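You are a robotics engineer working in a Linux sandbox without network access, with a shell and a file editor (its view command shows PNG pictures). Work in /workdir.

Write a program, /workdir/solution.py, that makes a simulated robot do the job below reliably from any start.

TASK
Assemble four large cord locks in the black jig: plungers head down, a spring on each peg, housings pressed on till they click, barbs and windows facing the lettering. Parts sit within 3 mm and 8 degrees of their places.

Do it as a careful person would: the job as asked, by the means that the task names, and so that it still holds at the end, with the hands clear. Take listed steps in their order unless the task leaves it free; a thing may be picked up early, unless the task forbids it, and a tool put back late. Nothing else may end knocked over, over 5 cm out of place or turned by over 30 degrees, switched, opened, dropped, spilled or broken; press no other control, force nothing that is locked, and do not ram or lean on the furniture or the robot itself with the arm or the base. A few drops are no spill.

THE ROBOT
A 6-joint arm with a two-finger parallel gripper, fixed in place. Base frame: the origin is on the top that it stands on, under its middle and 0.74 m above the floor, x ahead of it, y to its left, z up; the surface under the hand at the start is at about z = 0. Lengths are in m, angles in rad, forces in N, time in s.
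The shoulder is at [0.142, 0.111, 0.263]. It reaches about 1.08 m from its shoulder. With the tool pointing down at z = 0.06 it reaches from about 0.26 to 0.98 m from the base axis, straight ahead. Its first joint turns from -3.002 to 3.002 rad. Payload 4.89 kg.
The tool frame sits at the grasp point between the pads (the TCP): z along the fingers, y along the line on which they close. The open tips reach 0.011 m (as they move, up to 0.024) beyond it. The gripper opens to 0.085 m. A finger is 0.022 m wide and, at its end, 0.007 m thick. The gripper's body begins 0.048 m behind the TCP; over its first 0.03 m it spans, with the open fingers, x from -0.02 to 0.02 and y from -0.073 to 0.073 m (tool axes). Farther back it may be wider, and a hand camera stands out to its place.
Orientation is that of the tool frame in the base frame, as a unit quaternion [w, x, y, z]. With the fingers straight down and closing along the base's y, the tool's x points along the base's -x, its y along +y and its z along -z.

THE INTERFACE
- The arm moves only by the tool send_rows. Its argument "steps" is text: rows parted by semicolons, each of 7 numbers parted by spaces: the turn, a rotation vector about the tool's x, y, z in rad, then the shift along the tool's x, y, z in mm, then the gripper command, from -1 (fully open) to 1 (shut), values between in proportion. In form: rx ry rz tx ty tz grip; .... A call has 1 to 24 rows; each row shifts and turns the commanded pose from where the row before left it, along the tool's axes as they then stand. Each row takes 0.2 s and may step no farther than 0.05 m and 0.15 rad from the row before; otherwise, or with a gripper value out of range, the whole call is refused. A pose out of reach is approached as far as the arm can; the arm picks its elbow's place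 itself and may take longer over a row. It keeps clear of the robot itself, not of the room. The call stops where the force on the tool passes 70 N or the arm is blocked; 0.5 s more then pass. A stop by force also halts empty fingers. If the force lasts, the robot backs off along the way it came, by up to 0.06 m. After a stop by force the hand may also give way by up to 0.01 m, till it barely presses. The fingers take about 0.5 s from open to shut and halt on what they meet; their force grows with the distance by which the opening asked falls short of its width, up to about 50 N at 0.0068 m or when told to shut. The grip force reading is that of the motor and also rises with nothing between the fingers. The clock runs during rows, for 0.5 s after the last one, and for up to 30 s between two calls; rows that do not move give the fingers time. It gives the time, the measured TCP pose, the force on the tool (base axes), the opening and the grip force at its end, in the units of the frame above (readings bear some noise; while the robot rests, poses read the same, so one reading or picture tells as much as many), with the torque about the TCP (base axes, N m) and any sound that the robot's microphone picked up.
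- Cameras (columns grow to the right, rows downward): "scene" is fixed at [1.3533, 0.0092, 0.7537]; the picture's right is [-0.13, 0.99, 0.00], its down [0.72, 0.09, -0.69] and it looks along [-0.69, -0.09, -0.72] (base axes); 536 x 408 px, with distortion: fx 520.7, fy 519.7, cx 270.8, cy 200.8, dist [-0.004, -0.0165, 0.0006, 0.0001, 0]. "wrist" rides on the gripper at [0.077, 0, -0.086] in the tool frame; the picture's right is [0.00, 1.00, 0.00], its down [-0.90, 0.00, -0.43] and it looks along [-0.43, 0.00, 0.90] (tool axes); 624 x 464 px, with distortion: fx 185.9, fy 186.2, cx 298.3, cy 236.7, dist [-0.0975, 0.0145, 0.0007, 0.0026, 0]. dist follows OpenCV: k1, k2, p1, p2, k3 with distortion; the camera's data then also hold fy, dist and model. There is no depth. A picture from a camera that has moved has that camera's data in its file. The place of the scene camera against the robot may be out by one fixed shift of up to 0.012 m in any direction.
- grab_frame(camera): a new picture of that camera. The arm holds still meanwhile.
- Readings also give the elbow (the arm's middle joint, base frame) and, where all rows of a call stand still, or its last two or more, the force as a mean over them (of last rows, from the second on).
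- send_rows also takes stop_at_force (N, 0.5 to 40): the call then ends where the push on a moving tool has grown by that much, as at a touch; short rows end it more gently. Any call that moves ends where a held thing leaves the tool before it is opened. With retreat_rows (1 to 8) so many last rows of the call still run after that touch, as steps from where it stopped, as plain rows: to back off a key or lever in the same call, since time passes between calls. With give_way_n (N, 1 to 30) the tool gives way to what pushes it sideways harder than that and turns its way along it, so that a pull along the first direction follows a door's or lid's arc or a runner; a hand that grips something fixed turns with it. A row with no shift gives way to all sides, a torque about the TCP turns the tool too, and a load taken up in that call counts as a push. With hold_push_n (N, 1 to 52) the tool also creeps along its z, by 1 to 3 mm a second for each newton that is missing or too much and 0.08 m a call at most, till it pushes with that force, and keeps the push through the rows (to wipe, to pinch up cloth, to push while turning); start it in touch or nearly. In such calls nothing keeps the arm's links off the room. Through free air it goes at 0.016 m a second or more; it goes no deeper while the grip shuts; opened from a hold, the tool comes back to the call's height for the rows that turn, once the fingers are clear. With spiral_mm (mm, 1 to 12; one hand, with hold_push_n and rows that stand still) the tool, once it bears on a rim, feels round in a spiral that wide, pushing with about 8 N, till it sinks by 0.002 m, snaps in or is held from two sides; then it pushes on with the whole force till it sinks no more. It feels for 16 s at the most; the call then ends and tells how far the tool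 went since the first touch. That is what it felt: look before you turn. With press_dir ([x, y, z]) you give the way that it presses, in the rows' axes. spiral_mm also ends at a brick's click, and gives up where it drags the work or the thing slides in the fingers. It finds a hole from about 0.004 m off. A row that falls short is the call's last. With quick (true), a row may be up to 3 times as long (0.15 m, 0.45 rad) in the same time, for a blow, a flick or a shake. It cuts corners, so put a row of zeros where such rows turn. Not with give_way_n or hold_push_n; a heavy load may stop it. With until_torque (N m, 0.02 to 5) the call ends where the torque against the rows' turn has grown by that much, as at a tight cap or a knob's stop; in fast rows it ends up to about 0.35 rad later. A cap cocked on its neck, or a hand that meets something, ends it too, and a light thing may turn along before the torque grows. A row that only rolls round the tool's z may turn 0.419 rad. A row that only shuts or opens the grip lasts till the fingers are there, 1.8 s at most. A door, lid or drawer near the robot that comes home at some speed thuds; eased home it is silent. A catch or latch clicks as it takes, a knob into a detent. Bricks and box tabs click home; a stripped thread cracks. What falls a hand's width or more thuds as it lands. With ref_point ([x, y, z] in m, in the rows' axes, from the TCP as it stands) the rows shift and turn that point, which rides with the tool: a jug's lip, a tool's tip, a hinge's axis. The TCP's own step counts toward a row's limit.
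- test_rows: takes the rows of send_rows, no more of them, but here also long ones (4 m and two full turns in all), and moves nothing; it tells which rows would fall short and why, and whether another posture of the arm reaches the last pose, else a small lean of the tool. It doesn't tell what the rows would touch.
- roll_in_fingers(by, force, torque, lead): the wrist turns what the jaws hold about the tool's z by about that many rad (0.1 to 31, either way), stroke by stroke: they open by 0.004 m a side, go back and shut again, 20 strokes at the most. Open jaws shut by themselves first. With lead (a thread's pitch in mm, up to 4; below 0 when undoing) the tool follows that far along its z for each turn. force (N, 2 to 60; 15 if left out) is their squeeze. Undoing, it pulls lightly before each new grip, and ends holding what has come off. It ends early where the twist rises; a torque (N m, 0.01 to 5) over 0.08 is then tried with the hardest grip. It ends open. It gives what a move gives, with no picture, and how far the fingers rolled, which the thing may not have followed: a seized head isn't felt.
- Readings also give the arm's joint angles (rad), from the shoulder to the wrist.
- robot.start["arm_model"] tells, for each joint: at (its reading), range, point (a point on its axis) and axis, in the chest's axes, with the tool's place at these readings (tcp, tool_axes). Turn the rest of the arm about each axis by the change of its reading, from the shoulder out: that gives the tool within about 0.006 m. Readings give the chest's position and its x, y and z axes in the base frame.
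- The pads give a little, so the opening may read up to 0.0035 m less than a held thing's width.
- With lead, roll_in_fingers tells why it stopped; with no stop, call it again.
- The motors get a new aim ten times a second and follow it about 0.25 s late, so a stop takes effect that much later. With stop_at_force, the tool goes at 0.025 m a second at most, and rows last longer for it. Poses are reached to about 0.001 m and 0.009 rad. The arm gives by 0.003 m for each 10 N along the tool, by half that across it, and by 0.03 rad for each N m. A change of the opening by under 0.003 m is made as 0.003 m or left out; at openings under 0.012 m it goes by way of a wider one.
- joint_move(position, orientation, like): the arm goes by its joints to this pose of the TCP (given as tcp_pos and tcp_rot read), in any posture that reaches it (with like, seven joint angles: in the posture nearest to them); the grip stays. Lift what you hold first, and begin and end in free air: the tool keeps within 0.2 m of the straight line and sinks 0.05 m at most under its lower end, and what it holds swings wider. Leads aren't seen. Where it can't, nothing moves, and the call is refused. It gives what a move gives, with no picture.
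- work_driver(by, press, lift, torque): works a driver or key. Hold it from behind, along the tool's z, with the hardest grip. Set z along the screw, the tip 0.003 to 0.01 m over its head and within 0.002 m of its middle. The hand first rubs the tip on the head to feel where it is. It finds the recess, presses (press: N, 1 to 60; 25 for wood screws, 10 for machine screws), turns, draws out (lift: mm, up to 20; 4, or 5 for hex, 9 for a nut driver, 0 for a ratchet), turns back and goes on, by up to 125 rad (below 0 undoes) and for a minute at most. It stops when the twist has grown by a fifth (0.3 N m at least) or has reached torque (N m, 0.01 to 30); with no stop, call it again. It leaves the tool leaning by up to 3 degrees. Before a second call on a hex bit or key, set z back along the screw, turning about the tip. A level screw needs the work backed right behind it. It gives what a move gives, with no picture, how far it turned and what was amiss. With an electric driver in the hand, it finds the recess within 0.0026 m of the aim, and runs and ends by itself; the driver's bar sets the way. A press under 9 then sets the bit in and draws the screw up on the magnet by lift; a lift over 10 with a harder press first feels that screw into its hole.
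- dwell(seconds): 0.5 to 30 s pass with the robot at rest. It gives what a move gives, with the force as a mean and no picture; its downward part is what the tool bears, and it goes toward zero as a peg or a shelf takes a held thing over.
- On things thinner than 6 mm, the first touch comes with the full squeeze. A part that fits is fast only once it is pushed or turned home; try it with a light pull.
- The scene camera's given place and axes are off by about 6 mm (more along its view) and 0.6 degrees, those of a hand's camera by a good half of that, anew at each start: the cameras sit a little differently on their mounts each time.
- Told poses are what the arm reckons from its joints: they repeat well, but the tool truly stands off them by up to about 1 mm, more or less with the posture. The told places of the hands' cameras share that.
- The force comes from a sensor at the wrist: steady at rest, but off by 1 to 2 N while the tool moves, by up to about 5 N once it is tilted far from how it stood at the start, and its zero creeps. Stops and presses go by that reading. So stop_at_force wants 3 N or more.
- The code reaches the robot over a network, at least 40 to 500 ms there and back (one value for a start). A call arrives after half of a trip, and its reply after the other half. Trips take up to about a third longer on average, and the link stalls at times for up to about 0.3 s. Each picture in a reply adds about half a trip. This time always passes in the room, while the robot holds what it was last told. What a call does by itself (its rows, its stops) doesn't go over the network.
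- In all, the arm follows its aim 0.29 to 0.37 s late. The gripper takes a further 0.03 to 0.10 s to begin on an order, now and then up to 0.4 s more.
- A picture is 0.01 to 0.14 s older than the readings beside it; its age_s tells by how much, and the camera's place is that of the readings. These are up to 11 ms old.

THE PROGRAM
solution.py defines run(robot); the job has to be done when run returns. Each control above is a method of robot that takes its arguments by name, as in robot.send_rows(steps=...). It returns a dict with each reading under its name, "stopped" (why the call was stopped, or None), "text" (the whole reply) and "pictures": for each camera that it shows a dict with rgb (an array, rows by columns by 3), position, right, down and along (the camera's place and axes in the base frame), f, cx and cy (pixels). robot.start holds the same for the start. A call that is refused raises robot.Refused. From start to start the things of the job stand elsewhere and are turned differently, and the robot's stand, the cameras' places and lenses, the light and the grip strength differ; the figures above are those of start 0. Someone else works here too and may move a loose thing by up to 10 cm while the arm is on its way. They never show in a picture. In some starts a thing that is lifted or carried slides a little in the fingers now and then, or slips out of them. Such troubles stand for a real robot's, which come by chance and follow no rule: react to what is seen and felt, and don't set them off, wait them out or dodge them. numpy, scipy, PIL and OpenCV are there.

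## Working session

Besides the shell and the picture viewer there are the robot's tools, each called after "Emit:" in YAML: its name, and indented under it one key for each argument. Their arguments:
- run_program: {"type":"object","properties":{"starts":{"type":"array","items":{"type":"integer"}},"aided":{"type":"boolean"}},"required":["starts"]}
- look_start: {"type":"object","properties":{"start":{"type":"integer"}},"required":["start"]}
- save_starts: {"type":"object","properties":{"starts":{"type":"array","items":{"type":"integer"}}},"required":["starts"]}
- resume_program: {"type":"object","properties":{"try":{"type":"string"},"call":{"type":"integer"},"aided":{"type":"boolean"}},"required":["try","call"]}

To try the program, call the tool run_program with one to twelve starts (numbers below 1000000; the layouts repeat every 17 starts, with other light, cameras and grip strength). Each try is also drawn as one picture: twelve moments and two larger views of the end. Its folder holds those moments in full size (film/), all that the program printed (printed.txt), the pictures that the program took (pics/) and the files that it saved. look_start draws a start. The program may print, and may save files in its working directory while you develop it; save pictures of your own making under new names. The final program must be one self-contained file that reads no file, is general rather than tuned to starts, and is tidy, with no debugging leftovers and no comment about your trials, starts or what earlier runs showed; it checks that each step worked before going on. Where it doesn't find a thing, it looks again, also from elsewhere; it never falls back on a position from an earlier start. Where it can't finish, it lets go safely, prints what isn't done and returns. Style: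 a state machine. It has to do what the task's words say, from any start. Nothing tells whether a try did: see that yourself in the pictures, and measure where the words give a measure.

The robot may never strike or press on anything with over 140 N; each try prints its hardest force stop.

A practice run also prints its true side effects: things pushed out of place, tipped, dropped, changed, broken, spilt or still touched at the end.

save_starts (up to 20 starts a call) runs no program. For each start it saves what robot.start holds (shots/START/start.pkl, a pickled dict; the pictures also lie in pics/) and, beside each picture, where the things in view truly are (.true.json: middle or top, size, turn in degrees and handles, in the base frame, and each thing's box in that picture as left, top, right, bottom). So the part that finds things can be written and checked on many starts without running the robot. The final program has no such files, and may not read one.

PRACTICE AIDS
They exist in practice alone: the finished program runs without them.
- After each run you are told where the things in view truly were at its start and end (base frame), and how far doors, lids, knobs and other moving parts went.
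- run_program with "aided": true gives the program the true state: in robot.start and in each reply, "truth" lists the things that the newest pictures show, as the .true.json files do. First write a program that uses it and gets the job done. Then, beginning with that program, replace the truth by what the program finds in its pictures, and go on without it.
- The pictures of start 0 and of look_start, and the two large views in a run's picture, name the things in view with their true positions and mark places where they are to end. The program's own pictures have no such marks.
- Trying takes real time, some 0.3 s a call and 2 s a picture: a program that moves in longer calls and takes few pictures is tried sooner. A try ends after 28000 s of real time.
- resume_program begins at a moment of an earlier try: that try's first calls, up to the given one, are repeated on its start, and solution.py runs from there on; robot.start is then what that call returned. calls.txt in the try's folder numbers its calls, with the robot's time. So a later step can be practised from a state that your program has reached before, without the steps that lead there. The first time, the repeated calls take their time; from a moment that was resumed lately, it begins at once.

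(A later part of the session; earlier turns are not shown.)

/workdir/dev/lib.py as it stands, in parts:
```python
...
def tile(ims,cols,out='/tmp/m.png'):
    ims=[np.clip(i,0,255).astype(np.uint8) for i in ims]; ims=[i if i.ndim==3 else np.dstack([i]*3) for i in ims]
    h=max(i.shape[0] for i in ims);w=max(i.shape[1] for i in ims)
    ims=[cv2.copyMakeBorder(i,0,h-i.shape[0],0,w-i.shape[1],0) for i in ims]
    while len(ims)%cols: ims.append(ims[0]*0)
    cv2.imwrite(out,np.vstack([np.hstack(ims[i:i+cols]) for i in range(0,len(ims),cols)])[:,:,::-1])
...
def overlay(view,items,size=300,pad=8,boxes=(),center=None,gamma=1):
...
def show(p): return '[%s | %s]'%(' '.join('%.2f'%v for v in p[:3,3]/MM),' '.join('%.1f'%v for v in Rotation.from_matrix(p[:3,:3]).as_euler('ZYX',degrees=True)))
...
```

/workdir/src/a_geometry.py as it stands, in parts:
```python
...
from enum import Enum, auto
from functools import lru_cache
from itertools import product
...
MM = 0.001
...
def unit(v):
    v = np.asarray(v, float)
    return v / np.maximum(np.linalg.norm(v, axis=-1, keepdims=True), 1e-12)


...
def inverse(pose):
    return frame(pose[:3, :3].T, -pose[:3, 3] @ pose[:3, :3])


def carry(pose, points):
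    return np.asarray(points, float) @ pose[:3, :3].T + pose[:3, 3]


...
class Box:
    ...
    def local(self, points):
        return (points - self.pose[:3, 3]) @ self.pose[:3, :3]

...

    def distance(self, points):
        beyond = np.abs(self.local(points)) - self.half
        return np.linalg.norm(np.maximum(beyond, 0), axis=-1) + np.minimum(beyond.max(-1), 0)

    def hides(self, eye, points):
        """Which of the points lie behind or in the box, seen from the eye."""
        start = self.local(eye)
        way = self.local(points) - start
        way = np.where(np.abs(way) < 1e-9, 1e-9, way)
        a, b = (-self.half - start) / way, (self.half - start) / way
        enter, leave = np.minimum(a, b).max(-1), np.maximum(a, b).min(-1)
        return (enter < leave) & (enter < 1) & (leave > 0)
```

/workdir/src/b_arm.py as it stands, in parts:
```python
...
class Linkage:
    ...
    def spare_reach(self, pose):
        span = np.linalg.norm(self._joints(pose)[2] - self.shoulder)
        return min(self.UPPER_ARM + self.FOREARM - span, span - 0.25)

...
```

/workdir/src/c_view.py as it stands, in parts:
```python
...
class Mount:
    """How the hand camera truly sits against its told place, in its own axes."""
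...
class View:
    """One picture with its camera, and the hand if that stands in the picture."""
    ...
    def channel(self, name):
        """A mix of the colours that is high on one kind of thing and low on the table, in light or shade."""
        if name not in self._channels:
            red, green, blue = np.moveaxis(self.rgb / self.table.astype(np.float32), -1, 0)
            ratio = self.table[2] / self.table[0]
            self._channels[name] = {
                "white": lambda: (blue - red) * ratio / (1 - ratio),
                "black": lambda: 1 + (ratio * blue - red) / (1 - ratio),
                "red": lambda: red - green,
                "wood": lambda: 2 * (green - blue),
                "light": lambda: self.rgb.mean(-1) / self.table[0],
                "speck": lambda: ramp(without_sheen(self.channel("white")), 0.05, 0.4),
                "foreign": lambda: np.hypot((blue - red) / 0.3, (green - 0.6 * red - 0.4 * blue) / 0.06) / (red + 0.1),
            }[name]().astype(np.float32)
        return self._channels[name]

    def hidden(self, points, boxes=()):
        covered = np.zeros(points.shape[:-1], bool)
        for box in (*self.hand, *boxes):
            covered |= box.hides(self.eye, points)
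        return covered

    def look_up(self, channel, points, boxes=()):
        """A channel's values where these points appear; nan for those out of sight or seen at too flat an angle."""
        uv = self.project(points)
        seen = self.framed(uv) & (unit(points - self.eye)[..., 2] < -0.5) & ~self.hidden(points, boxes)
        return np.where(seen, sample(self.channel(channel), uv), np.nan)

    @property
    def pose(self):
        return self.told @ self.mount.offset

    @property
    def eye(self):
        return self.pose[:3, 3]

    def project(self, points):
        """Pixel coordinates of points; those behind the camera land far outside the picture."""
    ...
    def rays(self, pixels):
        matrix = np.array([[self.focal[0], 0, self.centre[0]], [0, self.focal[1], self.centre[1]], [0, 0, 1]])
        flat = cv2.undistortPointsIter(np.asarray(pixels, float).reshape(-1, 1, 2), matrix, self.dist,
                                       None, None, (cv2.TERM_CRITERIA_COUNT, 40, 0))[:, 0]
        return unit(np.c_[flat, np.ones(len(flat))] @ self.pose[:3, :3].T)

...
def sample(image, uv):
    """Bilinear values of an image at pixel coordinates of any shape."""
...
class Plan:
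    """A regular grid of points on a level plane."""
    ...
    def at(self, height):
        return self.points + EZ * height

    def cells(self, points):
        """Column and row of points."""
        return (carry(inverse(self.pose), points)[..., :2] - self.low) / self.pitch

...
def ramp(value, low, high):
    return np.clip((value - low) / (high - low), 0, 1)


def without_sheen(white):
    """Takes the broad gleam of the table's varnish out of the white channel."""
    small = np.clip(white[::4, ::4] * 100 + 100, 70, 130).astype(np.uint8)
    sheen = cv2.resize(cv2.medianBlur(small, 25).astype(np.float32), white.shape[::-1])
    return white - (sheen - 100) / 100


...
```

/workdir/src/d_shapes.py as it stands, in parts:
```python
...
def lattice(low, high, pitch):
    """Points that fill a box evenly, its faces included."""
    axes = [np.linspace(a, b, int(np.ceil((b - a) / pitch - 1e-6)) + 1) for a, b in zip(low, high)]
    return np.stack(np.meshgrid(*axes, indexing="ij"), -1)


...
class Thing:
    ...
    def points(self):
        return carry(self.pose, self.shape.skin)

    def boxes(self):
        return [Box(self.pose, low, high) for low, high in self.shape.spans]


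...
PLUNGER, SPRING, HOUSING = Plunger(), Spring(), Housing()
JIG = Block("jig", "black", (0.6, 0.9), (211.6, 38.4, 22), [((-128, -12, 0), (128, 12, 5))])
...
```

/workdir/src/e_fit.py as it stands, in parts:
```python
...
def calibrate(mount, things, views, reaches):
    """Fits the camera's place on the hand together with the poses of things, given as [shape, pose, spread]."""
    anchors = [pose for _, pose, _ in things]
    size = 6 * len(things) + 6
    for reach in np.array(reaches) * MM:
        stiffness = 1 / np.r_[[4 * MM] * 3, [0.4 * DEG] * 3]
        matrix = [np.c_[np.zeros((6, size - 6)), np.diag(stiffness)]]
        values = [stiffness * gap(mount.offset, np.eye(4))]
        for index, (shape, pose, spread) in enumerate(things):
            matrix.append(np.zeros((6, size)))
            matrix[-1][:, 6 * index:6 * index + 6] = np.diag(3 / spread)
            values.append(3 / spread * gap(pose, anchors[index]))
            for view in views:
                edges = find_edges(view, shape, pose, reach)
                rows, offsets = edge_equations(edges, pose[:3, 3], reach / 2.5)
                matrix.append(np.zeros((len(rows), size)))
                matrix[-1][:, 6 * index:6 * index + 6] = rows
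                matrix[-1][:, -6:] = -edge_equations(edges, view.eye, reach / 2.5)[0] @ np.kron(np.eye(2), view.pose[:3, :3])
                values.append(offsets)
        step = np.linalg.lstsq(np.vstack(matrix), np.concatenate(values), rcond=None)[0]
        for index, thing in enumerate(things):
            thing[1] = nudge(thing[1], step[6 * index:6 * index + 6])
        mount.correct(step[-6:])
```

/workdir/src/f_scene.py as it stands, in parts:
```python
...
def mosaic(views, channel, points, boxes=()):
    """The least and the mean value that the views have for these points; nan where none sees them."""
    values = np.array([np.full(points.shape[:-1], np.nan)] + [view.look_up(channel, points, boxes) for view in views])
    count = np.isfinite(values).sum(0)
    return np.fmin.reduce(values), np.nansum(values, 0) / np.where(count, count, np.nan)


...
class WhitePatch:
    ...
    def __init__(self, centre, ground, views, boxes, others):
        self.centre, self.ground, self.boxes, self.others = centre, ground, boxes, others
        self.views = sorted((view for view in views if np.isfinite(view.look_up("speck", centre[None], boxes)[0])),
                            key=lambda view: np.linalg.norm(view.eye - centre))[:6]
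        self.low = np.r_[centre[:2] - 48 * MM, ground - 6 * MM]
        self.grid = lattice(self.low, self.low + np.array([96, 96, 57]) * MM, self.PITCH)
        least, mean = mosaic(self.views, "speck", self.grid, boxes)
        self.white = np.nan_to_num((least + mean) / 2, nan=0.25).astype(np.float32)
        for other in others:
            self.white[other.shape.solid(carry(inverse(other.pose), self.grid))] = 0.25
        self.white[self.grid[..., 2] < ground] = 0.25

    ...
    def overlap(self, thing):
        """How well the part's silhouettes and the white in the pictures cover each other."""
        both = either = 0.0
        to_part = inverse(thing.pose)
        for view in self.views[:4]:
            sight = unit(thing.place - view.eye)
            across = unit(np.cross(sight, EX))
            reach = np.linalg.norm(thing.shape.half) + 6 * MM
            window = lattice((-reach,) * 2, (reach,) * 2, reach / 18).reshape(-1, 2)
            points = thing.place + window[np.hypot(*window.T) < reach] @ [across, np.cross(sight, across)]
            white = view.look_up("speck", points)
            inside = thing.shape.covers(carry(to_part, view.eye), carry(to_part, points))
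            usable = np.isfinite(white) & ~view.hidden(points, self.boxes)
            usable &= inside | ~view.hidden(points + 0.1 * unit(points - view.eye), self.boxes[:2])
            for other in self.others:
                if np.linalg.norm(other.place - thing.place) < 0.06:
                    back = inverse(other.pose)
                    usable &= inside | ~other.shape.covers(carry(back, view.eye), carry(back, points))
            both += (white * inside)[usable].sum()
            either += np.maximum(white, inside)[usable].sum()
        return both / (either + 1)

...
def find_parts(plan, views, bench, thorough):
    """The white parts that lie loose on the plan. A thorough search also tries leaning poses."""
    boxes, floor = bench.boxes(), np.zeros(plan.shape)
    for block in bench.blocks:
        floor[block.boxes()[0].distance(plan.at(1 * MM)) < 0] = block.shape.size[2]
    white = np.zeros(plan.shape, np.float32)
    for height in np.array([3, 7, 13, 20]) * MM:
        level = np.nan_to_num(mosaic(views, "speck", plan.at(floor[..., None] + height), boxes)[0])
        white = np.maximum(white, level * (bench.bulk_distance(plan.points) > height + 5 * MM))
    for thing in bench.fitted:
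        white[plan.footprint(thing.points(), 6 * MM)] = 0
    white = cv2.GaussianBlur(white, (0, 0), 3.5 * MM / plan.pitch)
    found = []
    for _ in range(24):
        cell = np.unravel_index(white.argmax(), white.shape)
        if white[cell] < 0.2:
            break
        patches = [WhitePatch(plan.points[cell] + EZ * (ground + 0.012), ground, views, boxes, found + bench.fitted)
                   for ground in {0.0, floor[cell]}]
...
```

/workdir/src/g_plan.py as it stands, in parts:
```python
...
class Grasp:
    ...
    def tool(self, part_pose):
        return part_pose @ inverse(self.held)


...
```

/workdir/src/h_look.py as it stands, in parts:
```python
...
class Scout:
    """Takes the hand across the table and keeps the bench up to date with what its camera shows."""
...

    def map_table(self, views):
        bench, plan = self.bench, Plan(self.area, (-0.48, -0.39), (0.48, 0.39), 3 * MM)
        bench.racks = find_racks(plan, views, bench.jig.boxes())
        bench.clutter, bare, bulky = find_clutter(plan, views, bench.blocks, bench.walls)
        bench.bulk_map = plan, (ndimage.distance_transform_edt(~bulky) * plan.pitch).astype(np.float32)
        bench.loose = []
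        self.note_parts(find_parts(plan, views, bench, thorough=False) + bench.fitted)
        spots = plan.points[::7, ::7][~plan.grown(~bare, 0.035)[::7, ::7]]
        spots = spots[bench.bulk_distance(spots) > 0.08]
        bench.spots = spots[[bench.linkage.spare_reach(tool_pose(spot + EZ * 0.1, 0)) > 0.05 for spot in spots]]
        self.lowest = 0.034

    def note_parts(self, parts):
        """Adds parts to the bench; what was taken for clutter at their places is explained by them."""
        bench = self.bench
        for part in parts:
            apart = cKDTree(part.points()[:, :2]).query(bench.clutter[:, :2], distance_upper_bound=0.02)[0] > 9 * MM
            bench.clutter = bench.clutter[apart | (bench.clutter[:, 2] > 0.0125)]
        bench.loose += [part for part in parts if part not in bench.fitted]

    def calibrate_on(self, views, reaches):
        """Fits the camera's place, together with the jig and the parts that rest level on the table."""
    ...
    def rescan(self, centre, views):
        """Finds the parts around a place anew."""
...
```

```bash
cd /workdir; tail -4 runs/019_start9/calls.txt | cut -c1-330; cat >> dev/lib.py <<'E'
def load(run):
    d=pickle.load(open(glob.glob(f'/workdir/runs/{run}/data.pkl')[0],'rb')); m=Mount(); m.offset=d['mount']
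    for x in d['shots']: x['view']=View(x['pic'],m,x['read']['gripper_width'])
    d['m']=m; T={}
    for x in d['shots']:
        if x['name'] in('high','over','jig'):
            for t in x['truth'] or []: T[(t['name'],tuple(t['centre']))]=t
    d['truth']=list(T.values()); return d
def vs(d,*names): return [x['view'] for x in d['shots'] if x['name'] in names]
class FakeRobot:
    def __init__(s,d): s.start=d['start']
def scout(d):
    sc=Scout(FakeRobot(d)); sc.mount=d['m']; sc.area=d['area']; sc.bench.jig=Thing(JIG,d['jig'])
    sc.bench.walls=[Box(p,-h,h) for p,h in d['walls']]; return sc
def judge(th,truth):
    T=[t for t in truth if t['name'] in('large lock plunger','large lock housing')]
    t=min(T,key=lambda t:np.linalg.norm(th.place-t['centre'])); c=carry(th.pose,[0,0,.0016 if th.shape is PLUNGER else 0])
    tilt=np.degrees(np.arccos(np.clip(th.pose[2,2],-1,1)))
    ok=th.shape.name in t['name'] and np.linalg.norm(c-t['centre'])<.0025 and min(abs(tilt-t['tilt']),abs(180-tilt-t['tilt']) if th.shape is HOUSING else 99)<7
    return ok,'%s %.2f(%.2f) d%s tilt %.0f/%d %s'%(th.shape.name[0].upper(),th.merit,th.agreement,np.round((c-t['centre'])/MM,1),tilt,t['tilt'],t['name'][11]),np.linalg.norm(c-t['centre'])
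def vcrop(v,c,r=.03,size=200,gain=1):
    uv=v.project(np.array([c,c+v.pose[:3,0]*r])); k=np.linalg.norm(uv[1]-uv[0]); sc=size/2/k
    M=np.array([[sc,0,size/2-uv[0,0]*sc],[0,sc,size/2-uv[0,1]*sc]]); return cv2.warpAffine(v.rgb*gain,M,(size,size),flags=cv2.INTER_CUBIC)
E
cat > dev/t_map.py <<'E'
exec(open('/workdir/dev/lib.py').read())
import cProfile,pstats
IM=[]
for run in sys.argv[1].split(','):
    d=load(run); sc=scout(d); V=vs(d,'over'); t=time.time()
    pr=cProfile.Profile(); pr.enable(); sc.map_table(V); pr.disable(); b=sc.bench
    print(run,'%.1f s'%(time.time()-t),[ (r.shape.name[0],np.round((r.place-[t for t in d['truth'] if t['name']==r.shape.name][0]['centre'])[:2]/MM,1).tolist()) for r in b.racks])
    J=[(judge(p,d['truth']),p) for p in b.loose]
    print('  ok',np.array([p.merit for j,p in J if j[0]]),'\n  near',[j[1] for j,p in J if not j[0] and j[2]<.02],'\n  false',[(round(p.merit,2),*np.round(carry(inverse(sc.area),p.place)[:2]/MM).astype(int).tolist()) for j,p in J if j[2]>=.02])
    if len(sys.argv)>2: pstats.Stats(pr).sort_stats('cumtime').print_stats(16)
    plan=Plan(sc.area,(-.48,-.39),(.48,.39),2*MM)
    im=np.nan_to_num(np.dstack([mosaic(V,'light',plan.at(0))[1]*150]*3)).astype(np.uint8).copy()
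    for P,col in((b.clutter[b.clutter[:,2]<.0125],(255,128,0)),(b.clutter[b.clutter[:,2]>.0125],(255,0,0)),(b.spots,(0,255,0)),*((p.points(),(0,128,255)) for p in b.loose)):
        c=np.rint(plan.cells(P)).astype(int); c=c[(c>=0).all(1)&(c<plan.shape[::-1]).all(1)]; im[c[:,1],c[:,0]]=col
    IM.append(im[::-1])
tile(IM,3)
E
python dev/t_map.py 019_start9 p 2>&1 | cut -c1-170 | grep -v '^$'
```

```text
48 145.2 s send_rows
49 145.3 s grab_frame
50 151.0 s send_rows
51 152.8 s send_rows
019_start9 31.3 s [('s', [1.5, 1.1]), ('p', [-0.3, -2.0]), ('h', [-0.2, -0.7])]
  ok [0.77 0.81 0.77 0.73 0.75] 
  near ['H 0.36(0.23) d[-7.4  2.2 -6.4] tilt 90/68 h', 'P 0.37(0.22) d[-0.6 -0.2 -9.2] tilt 90/35 p'] 
  false [(np.float32(0.45), -288, -394), (np.float32(0.38), -258, -394), (np.float32(0.39), -480, -11), (np.float32(0.39), -270, -385), (np.float32(0.42), -276, -385), (n
         3593645 function calls (3593637 primitive calls) in 31.256 seconds
   Ordered by: cumulative time
   List reduced from 365 to 16 due to restriction <16>
   ncalls  tottime  percall  cumtime  percall filename:lineno(function)
        1    0.002    0.002   31.256   31.256 /workdir/src/h_look.py:76(map_table)
        1    0.020    0.020   25.840   25.840 /workdir/src/f_scene.py:195(find_parts)
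     2607    0.070    0.000   22.550    0.009 /workdir/src/c_view.py:45(hidden)
    36304    4.907    0.000   22.397    0.001 /workdir/src/a_geometry.py:110(hides)
      531    0.082    0.000   22.220    0.042 /workdir/src/c_view.py:51(look_up)
       37    0.024    0.001   22.036    0.596 /workdir/src/f_scene.py:3(mosaic)
   151248   16.438    0.000   16.438    0.000 {method 'reduce' of 'numpy.ufunc' objects}
       26    0.015    0.001   15.599    0.600 /workdir/src/f_scene.py:131(__init__)
    41511    0.022    0.000    8.039    0.000 {method 'max' of 'numpy.ndarray' objects}
    43617    0.025    0.000    7.978    0.000 {method 'min' of 'numpy.ndarray' objects}
       20    0.004    0.000    5.514    0.276 /workdir/src/f_scene.py:185(best_part)
        1    0.003    0.003    4.789    4.789 /workdir/src/f_scene.py:48(find_racks)
        2    0.064    0.032    4.356    2.178 /workdir/src/f_scene.py:10(find_bars)
       85    0.017    0.000    3.243    0.038 /workdir/src/e_fit.py:58(fit_pose)
```

```bash
cd /workdir; python - <<'E'
s=open('src/a_geometry.py').read()
a=s.index('    def distance(self, points)')
s=s[:a]+'''    def distance(self, points):
        x, y, z = (np.abs(along) - half for along, half in zip(np.moveaxis(self.local(points), -1, 0), self.half))
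        outside = np.sqrt(np.maximum(x, 0) ** 2 + np.maximum(y, 0) ** 2 + np.maximum(z, 0) ** 2)
        return outside + np.minimum(np.maximum(np.maximum(x, y), z), 0)

    def hides(self, eye, points):
        """Which of the points lie behind or in the box, seen from the eye."""
        enter, leave = 0.0, 1.0
        for start, end, half in zip(self.local(eye), np.moveaxis(self.local(points), -1, 0), self.half):
            way = end - start + 1e-12
            a, b = (-half - start) / way, (half - start) / way
            enter, leave = np.maximum(enter, np.minimum(a, b)), np.minimum(leave, np.maximum(a, b))
        return enter < leave


'''
s=s.replace("return v / np.maximum(np.linalg.norm(v, axis=-1, keepdims=True), 1e-12)","return v / np.maximum(np.sqrt(np.einsum(\"...i,...i\", v, v)), 1e-12)[..., None]")
open('src/a_geometry.py','w').write(s)
s=open('src/c_view.py').read()
a=s.index('    def look_up');b=s.index('    @property\n    def pose')
s=s[:a]+'''    @cached_property
    def unobstructed(self):
        """1 in the pixels that neither the hand nor the picture's border takes."""
        rows, columns = self.rgb.shape[:2]
        pixels = np.indices((columns // 4, rows // 4)).T * 4 + 1.5
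        free = ~self.hidden(self.eye + self.rays(pixels)).reshape(pixels.shape[:2])
        return np.pad(cv2.resize(free.astype(np.float32), (columns, rows))[3:-3, 3:-3], 3)

    def look_up(self, channel, points, boxes=()):
        """A channel's values where these points appear; nan for those out of sight or seen at too flat an angle."""
        uv = self.project(points)
        seen = (sample(self.unobstructed, uv) > 0.9) & (unit(points - self.eye)[..., 2] < -0.5)
        flat = points.reshape(-1, 3)
        low, high = np.array([(column.min(), column.max()) for column in flat.T]).T
        for box in boxes:
            if box.distance((low + high) / 2) < np.linalg.norm(high - low) / 2 + 0.05:
                seen[seen] = ~box.hides(self.eye, points[seen])
        return np.where(seen, sample(self.channel(channel), uv), np.nan)

'''+s[b:]
open('src/c_view.py','w').write(s)
s=open('src/a_geometry.py').read()
s=s.replace("from functools import lru_cache","from functools import cached_property, lru_cache")
open('src/a_geometry.py','w').write(s)
s=open('src/b_arm.py').read()
s=s.replace("return min(self.UPPER_ARM + self.FOREARM - span, span - 0.25)","return min(self.UPPER_ARM + self.FOREARM - span, span - 0.25, np.hypot(*pose[:2, 3]) - 0.3)")
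open('src/b_arm.py','w').write(s)
s=open('dev/t_map.py').read()
s=s.replace("round(p.merit,2)","round(float(p.merit),2)")
open('dev/t_map.py','w').write(s)
E
python dev/t_map.py 019_start3,019_start6,019_start7,019_start9,019_start11,019_start13 2>&1 | cut -c1-250 | grep -v '^$'
```

```text
019_start3 13.8 s [('s', [0.1, 0.1]), ('h', [-2.7, -1.6]), ('p', [-1.5, 2.2])]
  ok [0.72 0.78 0.83 0.78 0.7  0.66 0.6 ] 
  near ['H 0.60(0.47) d[-0.2 -1.9 -4.8] tilt 90/127 h'] 
  false [(0.51, -298, -394), (0.47, -294, -385), (0.38, -274, -391), (0.44, -94, 0), (0.38, 96, 5)]
019_start6 14.9 s [('s', [0.1, -0.2]), ('h', [-1.2, 2.6]), ('p', [-2.7, -2.9])]
  ok [0.83 0.81 0.83 0.79 0.71 0.8  0.75] 
  near ['H 0.69(0.59) d[-0.7  0.1 -2.8] tilt 90/108 h', 'H 0.37(0.21) d[-10.7   9.1   3.4] tilt 90/90 p', 'H 0.43(0.26) d[-2.  12.5  3.4] tilt 0/108 h'] 
  false [(0.51, -280, -398), (0.36, -30, -11), (0.49, -279, -390), (0.47, -95, -5), (0.39, 93, -4), (0.35, 60, 9), (0.37, -50, 10)]
019_start7 11.6 s [('s', [-0.0, -0.3]), ('h', [-2.5, 2.3]), ('p', [-1.1, 3.0])]
  ok [0.82 0.74 0.85 0.75 0.76 0.71 0.68 0.68] 
  near [] 
  false [(0.38, -46, -12), (0.42, -90, -7), (0.47, -65, -9), (0.39, -62, 7), (0.47, -27, -9)]
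019_start9 12.2 s [('s', [1.5, 1.1]), ('p', [-0.1, -2.0]), ('h', [-0.2, -0.7])]
  ok [0.77 0.81 0.77 0.73 0.75] 
  near ['H 0.36(0.23) d[-7.4  2.2 -6.4] tilt 90/68 h', 'P 0.36(0.23) d[-1.5 -0.1 -9.3] tilt 90/35 p'] 
  false [(0.45, -288, -394), (0.38, -258, -394), (0.39, -480, -11), (0.39, -270, -385), (0.42, -276, -385), (0.39, -438, -10), (0.54, -292, -385), (0.37, -267, -385), (0.36, -427, 6), (0.46, -86, -1)]
019_start11 12.4 s [('s', [-0.3, -0.1]), ('h', [-2.6, 0.7]), ('p', [1.1, -2.7])]
  ok [0.79 0.85 0.79 0.72 0.8  0.58 0.7 ] 
  near ['H 0.56(0.41) d[-0.2  2.9  1.6] tilt 0/126 h'] 
  false [(0.44, -284, -388), (0.42, -281, -380), (0.47, -286, -380), (0.37, -259, -389), (0.55, -289, -380), (0.36, -48, -4), (0.42, -93, 1)]
019_start13 20.2 s [('s', [2.9, 0.1]), ('p', [1.6, 3.2]), ('h', [0.6, 11.3])]
  ok [0.7] 
  near ['H 0.83(0.85) d[ 3.2  0.9 -0.4] tilt 91/90 h', 'H 0.83(0.84) d[ 3.3  0.7 -0.7] tilt 90/90 h', 'H 0.86(0.86) d[ 3.1  0.6 -0.8] tilt 90/90 h', 'H 0.69(0.62) d[ 3.2  0.7 -0.6] tilt 90/90 h', 'P 0.77(0.75) d[ 2.9  0.5 -0.4] tilt 0/0 p', 'P 0.61(0
  false [(0.43, -82, 0), (0.37, -77, 17), (0.44, -402, 400), (0.36, 80, -7), (0.39, -45, 17), (0.41, -39, -1), (0.36, 18, -1), (0.44, -8, 0)]
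```

View /tmp/m.png

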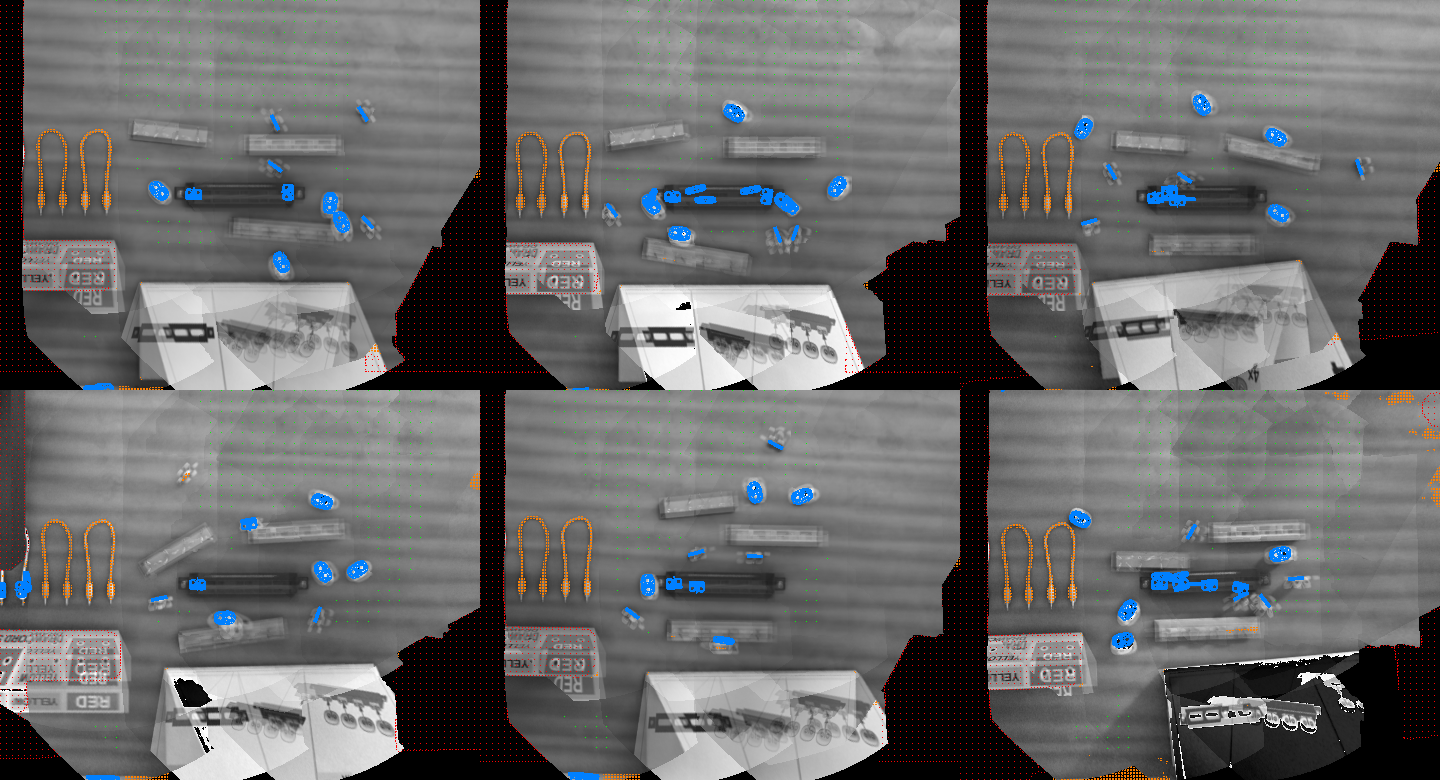

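```bash
cd /workdir; cat > /tmp/a.py <<'E'
exec(open('/workdir/dev/lib.py').read())
for run in ('019_start3','019_start6','019_start7','019_start9','019_start11','019_start13'):
    d=load(run); V=vs(d,'over','jig')
    top=carry(d['jig'],lattice((-.1,-.015,.022),(.1,.015,.022),2*MM))
    def ch(v,P):
        w=v.look_up('white',P); uv=v.project(P); r=sample(v.rgb[...,0]/v.table[0],uv); k=np.isfinite(w); return w[k],r[k]
    w,r=np.concatenate([ch(v,top) for v in V],1)
    P=np.array([t['centre'] for t in d['truth'] if t['name']=='large lock plunger' and t['tilt']==0])-[0,0,.003]
    w2,r2=np.concatenate([ch(v,P) for v in V],1)
    print(run,'jig white',np.percentile(w,[5,50,95]),'red',np.percentile(r,[5,50,95]),'| plunger white',np.percentile(w2,[5,50,95]),'red',np.percentile(r2,[5,50,95]))
d=load('019_start13'); C=vs(d,'jig')
tile([overlay(v,[(JIG,d['jig'])],size=420) for v in C+vs(d,'over')[2:3]],4)
E
python /tmp/a.py
```

```text
019_start3 jig white [0.18 0.38 0.64] red [0.21 0.44 0.74] | plunger white [0.38 0.85 1.46] red [0.61 1.   1.56]
019_start6 jig white [0.16 0.4  0.68] red [0.18 0.43 0.71] | plunger white [0.47 0.85 1.57] red [0.63 0.94 1.67]
019_start7 jig white [0.13 0.33 0.56] red [0.19 0.42 0.71] | plunger white [0.26 0.96 1.43] red [0.43 1.23 1.79]
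019_start9 jig white [0.16 0.37 0.68] red [0.19 0.43 0.76] | plunger white [0.52 0.87 1.68] red [0.72 1.05 1.96]
019_start11 jig white [0.15 0.34 0.58] red [0.21 0.43 0.74] | plunger white [0.29 0.68 1.47] red [0.52 0.84 1.79]
019_start13 jig white [0.11 0.32 0.6 ] red [0.18 0.47 0.79] | plunger white [0.23 0.79 1.78] red [0.58 1.19 2.  ]
```

View /tmp/m.png

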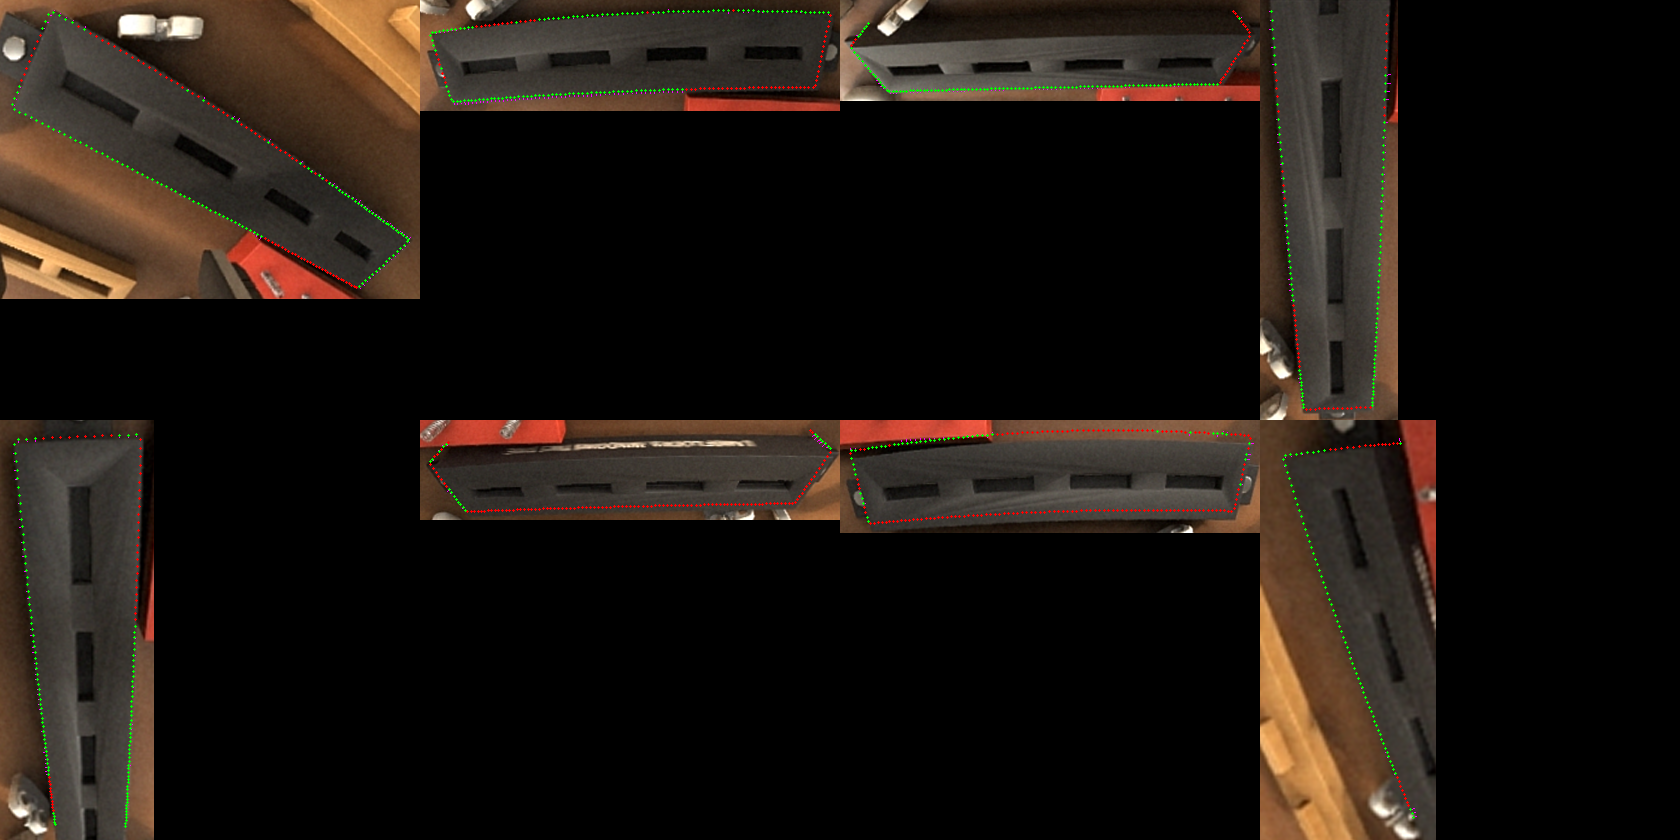

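```bash
cd /workdir; python - <<'E'
s=open('src/c_view.py').read()
s=s.replace('''                "speck": lambda: ramp(without_sheen(self.channel("white")), 0.05, 0.4),
''','')
a=s.index('    @cached_property\n    def unobstructed');b=s.index('    def look_up')
s=s[:a]+'''    def silhouette(self, boxes):
        """1 in the pixels that the boxes take."""
        rows, columns = self.rgb.shape[:2]
        ends = self.eye + self.rays(np.indices((columns // 3, rows // 3)).T * 3 + 1.0)
        covered = np.any([np.zeros(len(ends), bool)] + [box.hides(self.eye, ends) for box in boxes], 0)
        return cv2.resize(covered.reshape(rows // 3, -1).astype(np.float32), (columns, rows))

    @cached_property
    def unobstructed(self):
        return np.pad(1 - self.silhouette(self.hand)[3:-3, 3:-3], 3)

    def mark_specks(self, grey_boxes):
        """Makes the channel "speck": white parts, which have to be whiter in front of grey things."""
        grey = cv2.dilate(self.silhouette(grey_boxes), np.ones((3, 3), np.uint8))
        self._channels["speck"] = ramp(without_sheen(self.channel("white")) - 0.45 * grey, 0.05, 0.4)

'''+s[b:]
open('src/c_view.py','w').write(s)
s=open('src/f_scene.py').read()
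s=s.replace('''            usable = np.isfinite(white) & ~view.hidden(points, self.boxes)
            usable &= inside | ~view.hidden(points + 0.1 * unit(points - view.eye), self.boxes[:2])
''','''            usable = np.isfinite(white) & ~view.hidden(points, self.boxes)
''')
s=s.replace('''    white = np.zeros(plan.shape, np.float32)
    for height in''','''    for view in views:
        view.mark_specks(bench.jig.boxes())
    white = np.zeros(plan.shape, np.float32)
    for height in''')
s=s.replace('''    for thing in bench.fitted:
        white[plan''','''    white[np.linalg.norm(plan.points, axis=-1) < 0.29] = 0
    for wall in bench.walls:
        white[wall.distance(plan.points) < 0] = 0
    for thing in bench.fitted:
        white[plan''')
s=s.replace('''        least, mean = mosaic(self.views, "speck", self.grid, boxes)''','''        self.boxes = [box for box in boxes if box.distance(centre) < 0.09]
        least, mean = mosaic(self.views, "speck", self.grid, self.boxes)''')
s=s.replace("self.centre, self.ground, self.boxes, self.others = centre, ground, boxes, others","self.centre, self.ground, self.others = centre, ground, others")
open('src/f_scene.py','w').write(s)
s=open('src/h_look.py').read()
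s=s.replace('''    def map_table(self, views):
        bench, plan''','''    def map_obstacles(self, views):
        """Finds the racks, the clutter and the free spots; from then on the hand may come low."""
        bench, plan''')
s=s.replace('''        bench.loose = []
        self.note_parts(find_parts(plan, views, bench, thorough=False) + bench.fitted)
''','')
s=s.replace('''        self.lowest = 0.034
''','''        self.lowest = 0.034

    def map_table(self, views):
        self.map_obstacles(views)
        self.bench.loose = []
        self.note_parts(find_parts(self.bench.bulk_map[0], views, self.bench, thorough=False) + self.bench.fitted)
''')
open('src/h_look.py','w').write(s)
s=open('dev/t_map.py').read()
s=s.replace("    pr=cProfile.Profile(); pr.enable(); sc.map_table(V); pr.disable(); b=sc.bench\n",
"""    b=sc.bench; C=vs(d,'jig'); sc.mount.offset=np.eye(4); b.jig.pose=sc.area
    pr=cProfile.Profile(); pr.enable(); sc.calibrate_on(V+C,(10,8,6,4,3,2,1.5)); m1=show(sc.mount.offset)+show(b.jig.pose); sc.map_table(V+C[1::5]); sc.calibrate_on(V+C,(3,2,1.5,1,1,1)); pr.disable()
    print(m1,'->',show(sc.mount.offset),show(b.jig.pose)); pickle.dump((sc.mount.offset,b.jig.pose),open(f'runs/{run}/cal.pkl','wb'))
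""")
open('dev/t_map.py','w').write(s)
s=open('dev/lib.py').read()
s=s.replace("m.offset=d['mount']\n","m.offset=d['mount']\n    if glob.glob(f'/workdir/runs/{run}/cal.pkl'): m.offset,d['jig']=pickle.load(open(f'/workdir/runs/{run}/cal.pkl','rb'))\n")
open('dev/lib.py','w').write(s)
E
python dev/t_map.py 019_start3,019_start6,019_start7,019_start9,019_start11,019_start13 2>&1 | cut -c1-250 | grep -v '^$'
```

```text
[3.05 -0.76 -0.81 | -0.7 -0.1 -0.1][702.36 -145.49 0.00 | 0.2 0.0 0.0] -> [2.82 0.84 -2.24 | -0.4 -0.0 0.3] [703.24 -145.09 0.00 | 0.0 0.0 0.0]
019_start3 18.2 s [('s', [2.4, -0.6]), ('h', [-0.8, 0.9]), ('p', [1.5, -3.7])]
  ok [0.7  0.61 0.8  0.7  0.6  0.62 0.6 ] 
  near ['H 0.52(0.40) d[-0.1 -0.3 -5.3] tilt 90/127 h'] 
  false [(0.35, -265, -102)]
[-3.13 -3.98 5.97 | -0.3 -0.1 -0.4][652.91 -295.06 0.00 | 0.1 0.0 0.0] -> [-3.33 -2.34 4.62 | -0.1 -0.0 0.1] [652.85 -294.64 0.00 | -0.0 0.0 0.0]
019_start6 13.0 s [('s', [2.4, 0.0]), ('h', [0.4, 4.1]), ('p', [-3.2, -3.1])]
  ok [0.79 0.72 0.77 0.71 0.72 0.63 0.67] 
  near ['H 0.71(0.59) d[-0.9  0.2 -2.7] tilt 90/108 h'] 
  false [(0.54, -282, -397)]
[-1.52 -2.93 3.70 | -0.4 -0.2 -0.6][702.30 -144.78 0.00 | 0.2 0.0 0.0] -> [-1.48 -1.53 2.18 | -0.3 -0.3 -0.2] [703.34 -144.55 0.00 | 0.0 0.0 0.0]
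019_start7 12.7 s [('s', [1.3, -0.3]), ('h', [-1.5, 2.7]), ('p', [-3.0, -1.4])]
  ok [0.78 0.74 0.67 0.73 0.73 0.7  0.64 0.67] 
  near [] 
  false [(0.48, -398, 403)]
[2.07 -1.57 0.92 | -0.2 -0.1 -0.8][552.45 -294.62 0.00 | 0.1 0.0 0.0] -> [1.91 0.45 -0.61 | -0.1 -0.1 -0.3] [553.32 -294.27 0.00 | -0.0 0.0 0.0]
019_start9 16.0 s [('s', [3.3, -0.1]), ('h', [0.8, -0.3]), ('p', [-2.6, -2.8])]
  ok [0.75 0.74 0.73 0.64 0.56 0.72] 
  near ['H 0.61(0.45) d[ 0.  -0.9 -6.1] tilt 90/68 h', 'P 0.44(0.31) d[ 1.1 -3.  -9.1] tilt 90/35 p'] 
  false [(0.39, -478, -8), (0.38, -437, -9), (0.38, -426, 7)]
[1.02 -4.97 1.53 | -0.1 -0.1 -0.2][563.72 430.02 0.00 | 45.2 0.0 0.0] -> [0.52 -4.36 -0.11 | 0.0 0.1 -0.1] [564.23 430.97 0.00 | 45.1 0.0 0.0]
019_start11 16.7 s [('s', [-0.2, -0.6]), ('h', [-1.5, 0.1]), ('p', [1.5, -1.7])]
  ok [0.78 0.83 0.74 0.76 0.52 0.65] 
  near ['H 0.57(0.39) d[-0.1  1.  -5.3] tilt 90/126 h', 'P 0.47(0.33) d[-0.8  2.4  0.2] tilt 0/0 p'] 
  false []
[2.99 -4.12 4.35 | -0.0 0.3 -0.6][602.54 -295.47 0.00 | 0.2 0.0 0.0] -> [3.31 -2.45 2.68 | 0.1 0.2 -0.1] [603.21 -295.32 0.00 | 0.3 0.0 0.0]
019_start13 16.1 s [('s', [2.2, -2.0]), ('p', [-2.5, -3.9]), ('h', [-0.1, 11.1])]
  ok [0.8  0.83 0.73 0.82 0.68 0.63 0.65 0.68] 
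  near [] 
  false [(0.37, -58, -179)]
```

```bash
cd /workdir; cat > dev/t_insp.py <<'E'
exec(open('/workdir/dev/lib.py').read())
OUT=[];E=[]
for run in sys.argv[1].split(','):
    d=load(run); sc=scout(d); b=sc.bench; sc.map_obstacles(vs(d,'over')); e=[]
    for i,(name,pose,merit) in enumerate(d['parts']):
        X=[x for x in d['shots'] if x['name']=='part%d'%i]
        if len(X)<3: continue
        truth=[t for x in X for t in x['truth']]
        T=[t for t in truth if t['name'] in('large lock plunger','large lock housing') and np.linalg.norm(pose[:3,3]-t['centre'])<.03]
        t0=time.time(); found=sc.rescan(pose[:3,3],[x['view'] for x in X[:3]]); dt=time.time()-t0
        for p in found:
            ok,txt,dist=judge(p,truth)
            if not ok or p.merit<.7 or abs(p.pose[2,2]*p.pose[2,1])>.1: print(run,i,'ok ' if ok else 'BAD',txt,'%.1fs'%dt)
            if ok and np.linalg.norm(p.place-pose[:3,3])<.012:
                OUT.append((run,i,p.shape.name,p.pose)); t=min(T,key=lambda t:np.linalg.norm(p.place-t['centre']))
                e.append(np.r_[(p.place-t['centre'])[:2]/MM,((p.place-t['centre'])*[1,1,0]@X[1]['view'].tool[:3,:2])/MM,p.merit,dt])
        if T and not found: print(run,i,'MISSED')
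    e=np.array(e); print(run,len(e),'mean world xy, tool xy, merit, s',e.mean(0),'sd',e.std(0))
pickle.dump(OUT,open('dev/insp.pkl','wb'))
E
python dev/t_insp.py 019_start3,019_start6,019_start7,019_start11,019_start13 2>&1 | cut -c1-200
```

```text
019_start3 2 BAD H 0.70(0.79) d[-0.1 -0.3 -0.4] tilt 120/127 h 4.8s
019_start3 4 ok  H 0.70(0.71) d[-0.  -0.1 -0.1] tilt 90/90 h 4.5s
019_start3 4 ok  H 0.76(0.80) d[ 0.3 -0.4 -0.3] tilt 57/127 h 4.5s
019_start3 8 ok  H 0.77(0.78) d[ 0.4 -0.4  0.2] tilt 122/127 h 4.1s
019_start3 5 mean world xy, tool xy, merit, s [-0.2  -0.55 -0.22 -0.12  0.79  3.75] sd [0.26 0.17 0.45 0.4  0.05 0.93]
019_start6 1 ok  H 0.76(0.75) d[-0.5  0.1 -0.1] tilt 105/108 h 4.6s
019_start6 6 ok  P 0.70(0.74) d[ 0.3 -0.5  0.4] tilt 0/0 p 3.6s
019_start6 7 mean world xy, tool xy, merit, s [-0.08  0.11  0.1   0.05  0.8   2.75] sd [0.56 0.38 0.23 0.64 0.05 1.24]
019_start7 8 ok  P 0.69(0.68) d[-0.3 -0.1  0.3] tilt 0/0 p 1.8s
019_start7 7 mean world xy, tool xy, merit, s [-0.04  0.07 -0.05  0.06  0.77  1.97] sd [0.23 0.24 0.19 0.28 0.07 1.27]
019_start11 2 ok  H 0.79(0.81) d[ 0.3  0.6 -0.6] tilt 122/126 h 1.2s
019_start11 8 ok  P 0.70(0.71) d[0.2 0.6 0.3] tilt 1/0 p 2.0s
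019_start11 6 mean world xy, tool xy, merit, s [-0.    0.2  -0.23  0.1   0.78  1.17] sd [0.35 0.37 0.35 0.32 0.05 0.51]
019_start13 7 BAD P 0.40(0.40) d[ 2.3  6.  -0.1] tilt 152/0 p 3.2s
019_start13 5 mean world xy, tool xy, merit, s [ 0.26 -0.37 -0.43 -0.1   0.8   1.58] sd [0.15 0.17 0.09 0.21 0.04 0.93]
```

```bash
cd /workdir; cat > /tmp/a.py <<'E'
exec(open('/workdir/dev/lib.py').read())
OUT=pickle.load(open('dev/insp.pkl','rb')); D={}; ims=[]; hs=[]
for run,i,name,pose in OUT:
    if run not in D: D={run:load(run)}
    X=[x['view'] for x in D[run]['shots'] if x['name']=='part%d'%i]
    if name=='plunger' and pose[2,2]>.9 and len(X)==5 and sum(r==run for r,_ in ims)<2:
        G=carry(pose,lattice((-.019,-.008,0),(.019,.008,0),.00016)[:,:,0].transpose(1,0,2))
        ims.append((run,np.vstack([sample(X[k].rgb,X[k].project(G)) for k in (1,3,4)])))
    if name=='housing' and sum(r==run for r,_ in hs)<2:
        hs.append((run,np.vstack([vcrop(X[k],pose[:3,3],.03,120) for k in (0,1,2)])))
tile([i for r,i in ims],5,'/tmp/a.png'); tile([i for r,i in hs],10,'/tmp/b.png')
tile([cv2.imread('/tmp/a.png')[...,::-1],cv2.imread('/tmp/b.png')[...,::-1]],1); print(len(ims),len(hs))
E
python /tmp/a.py
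```

```text
9 10
```

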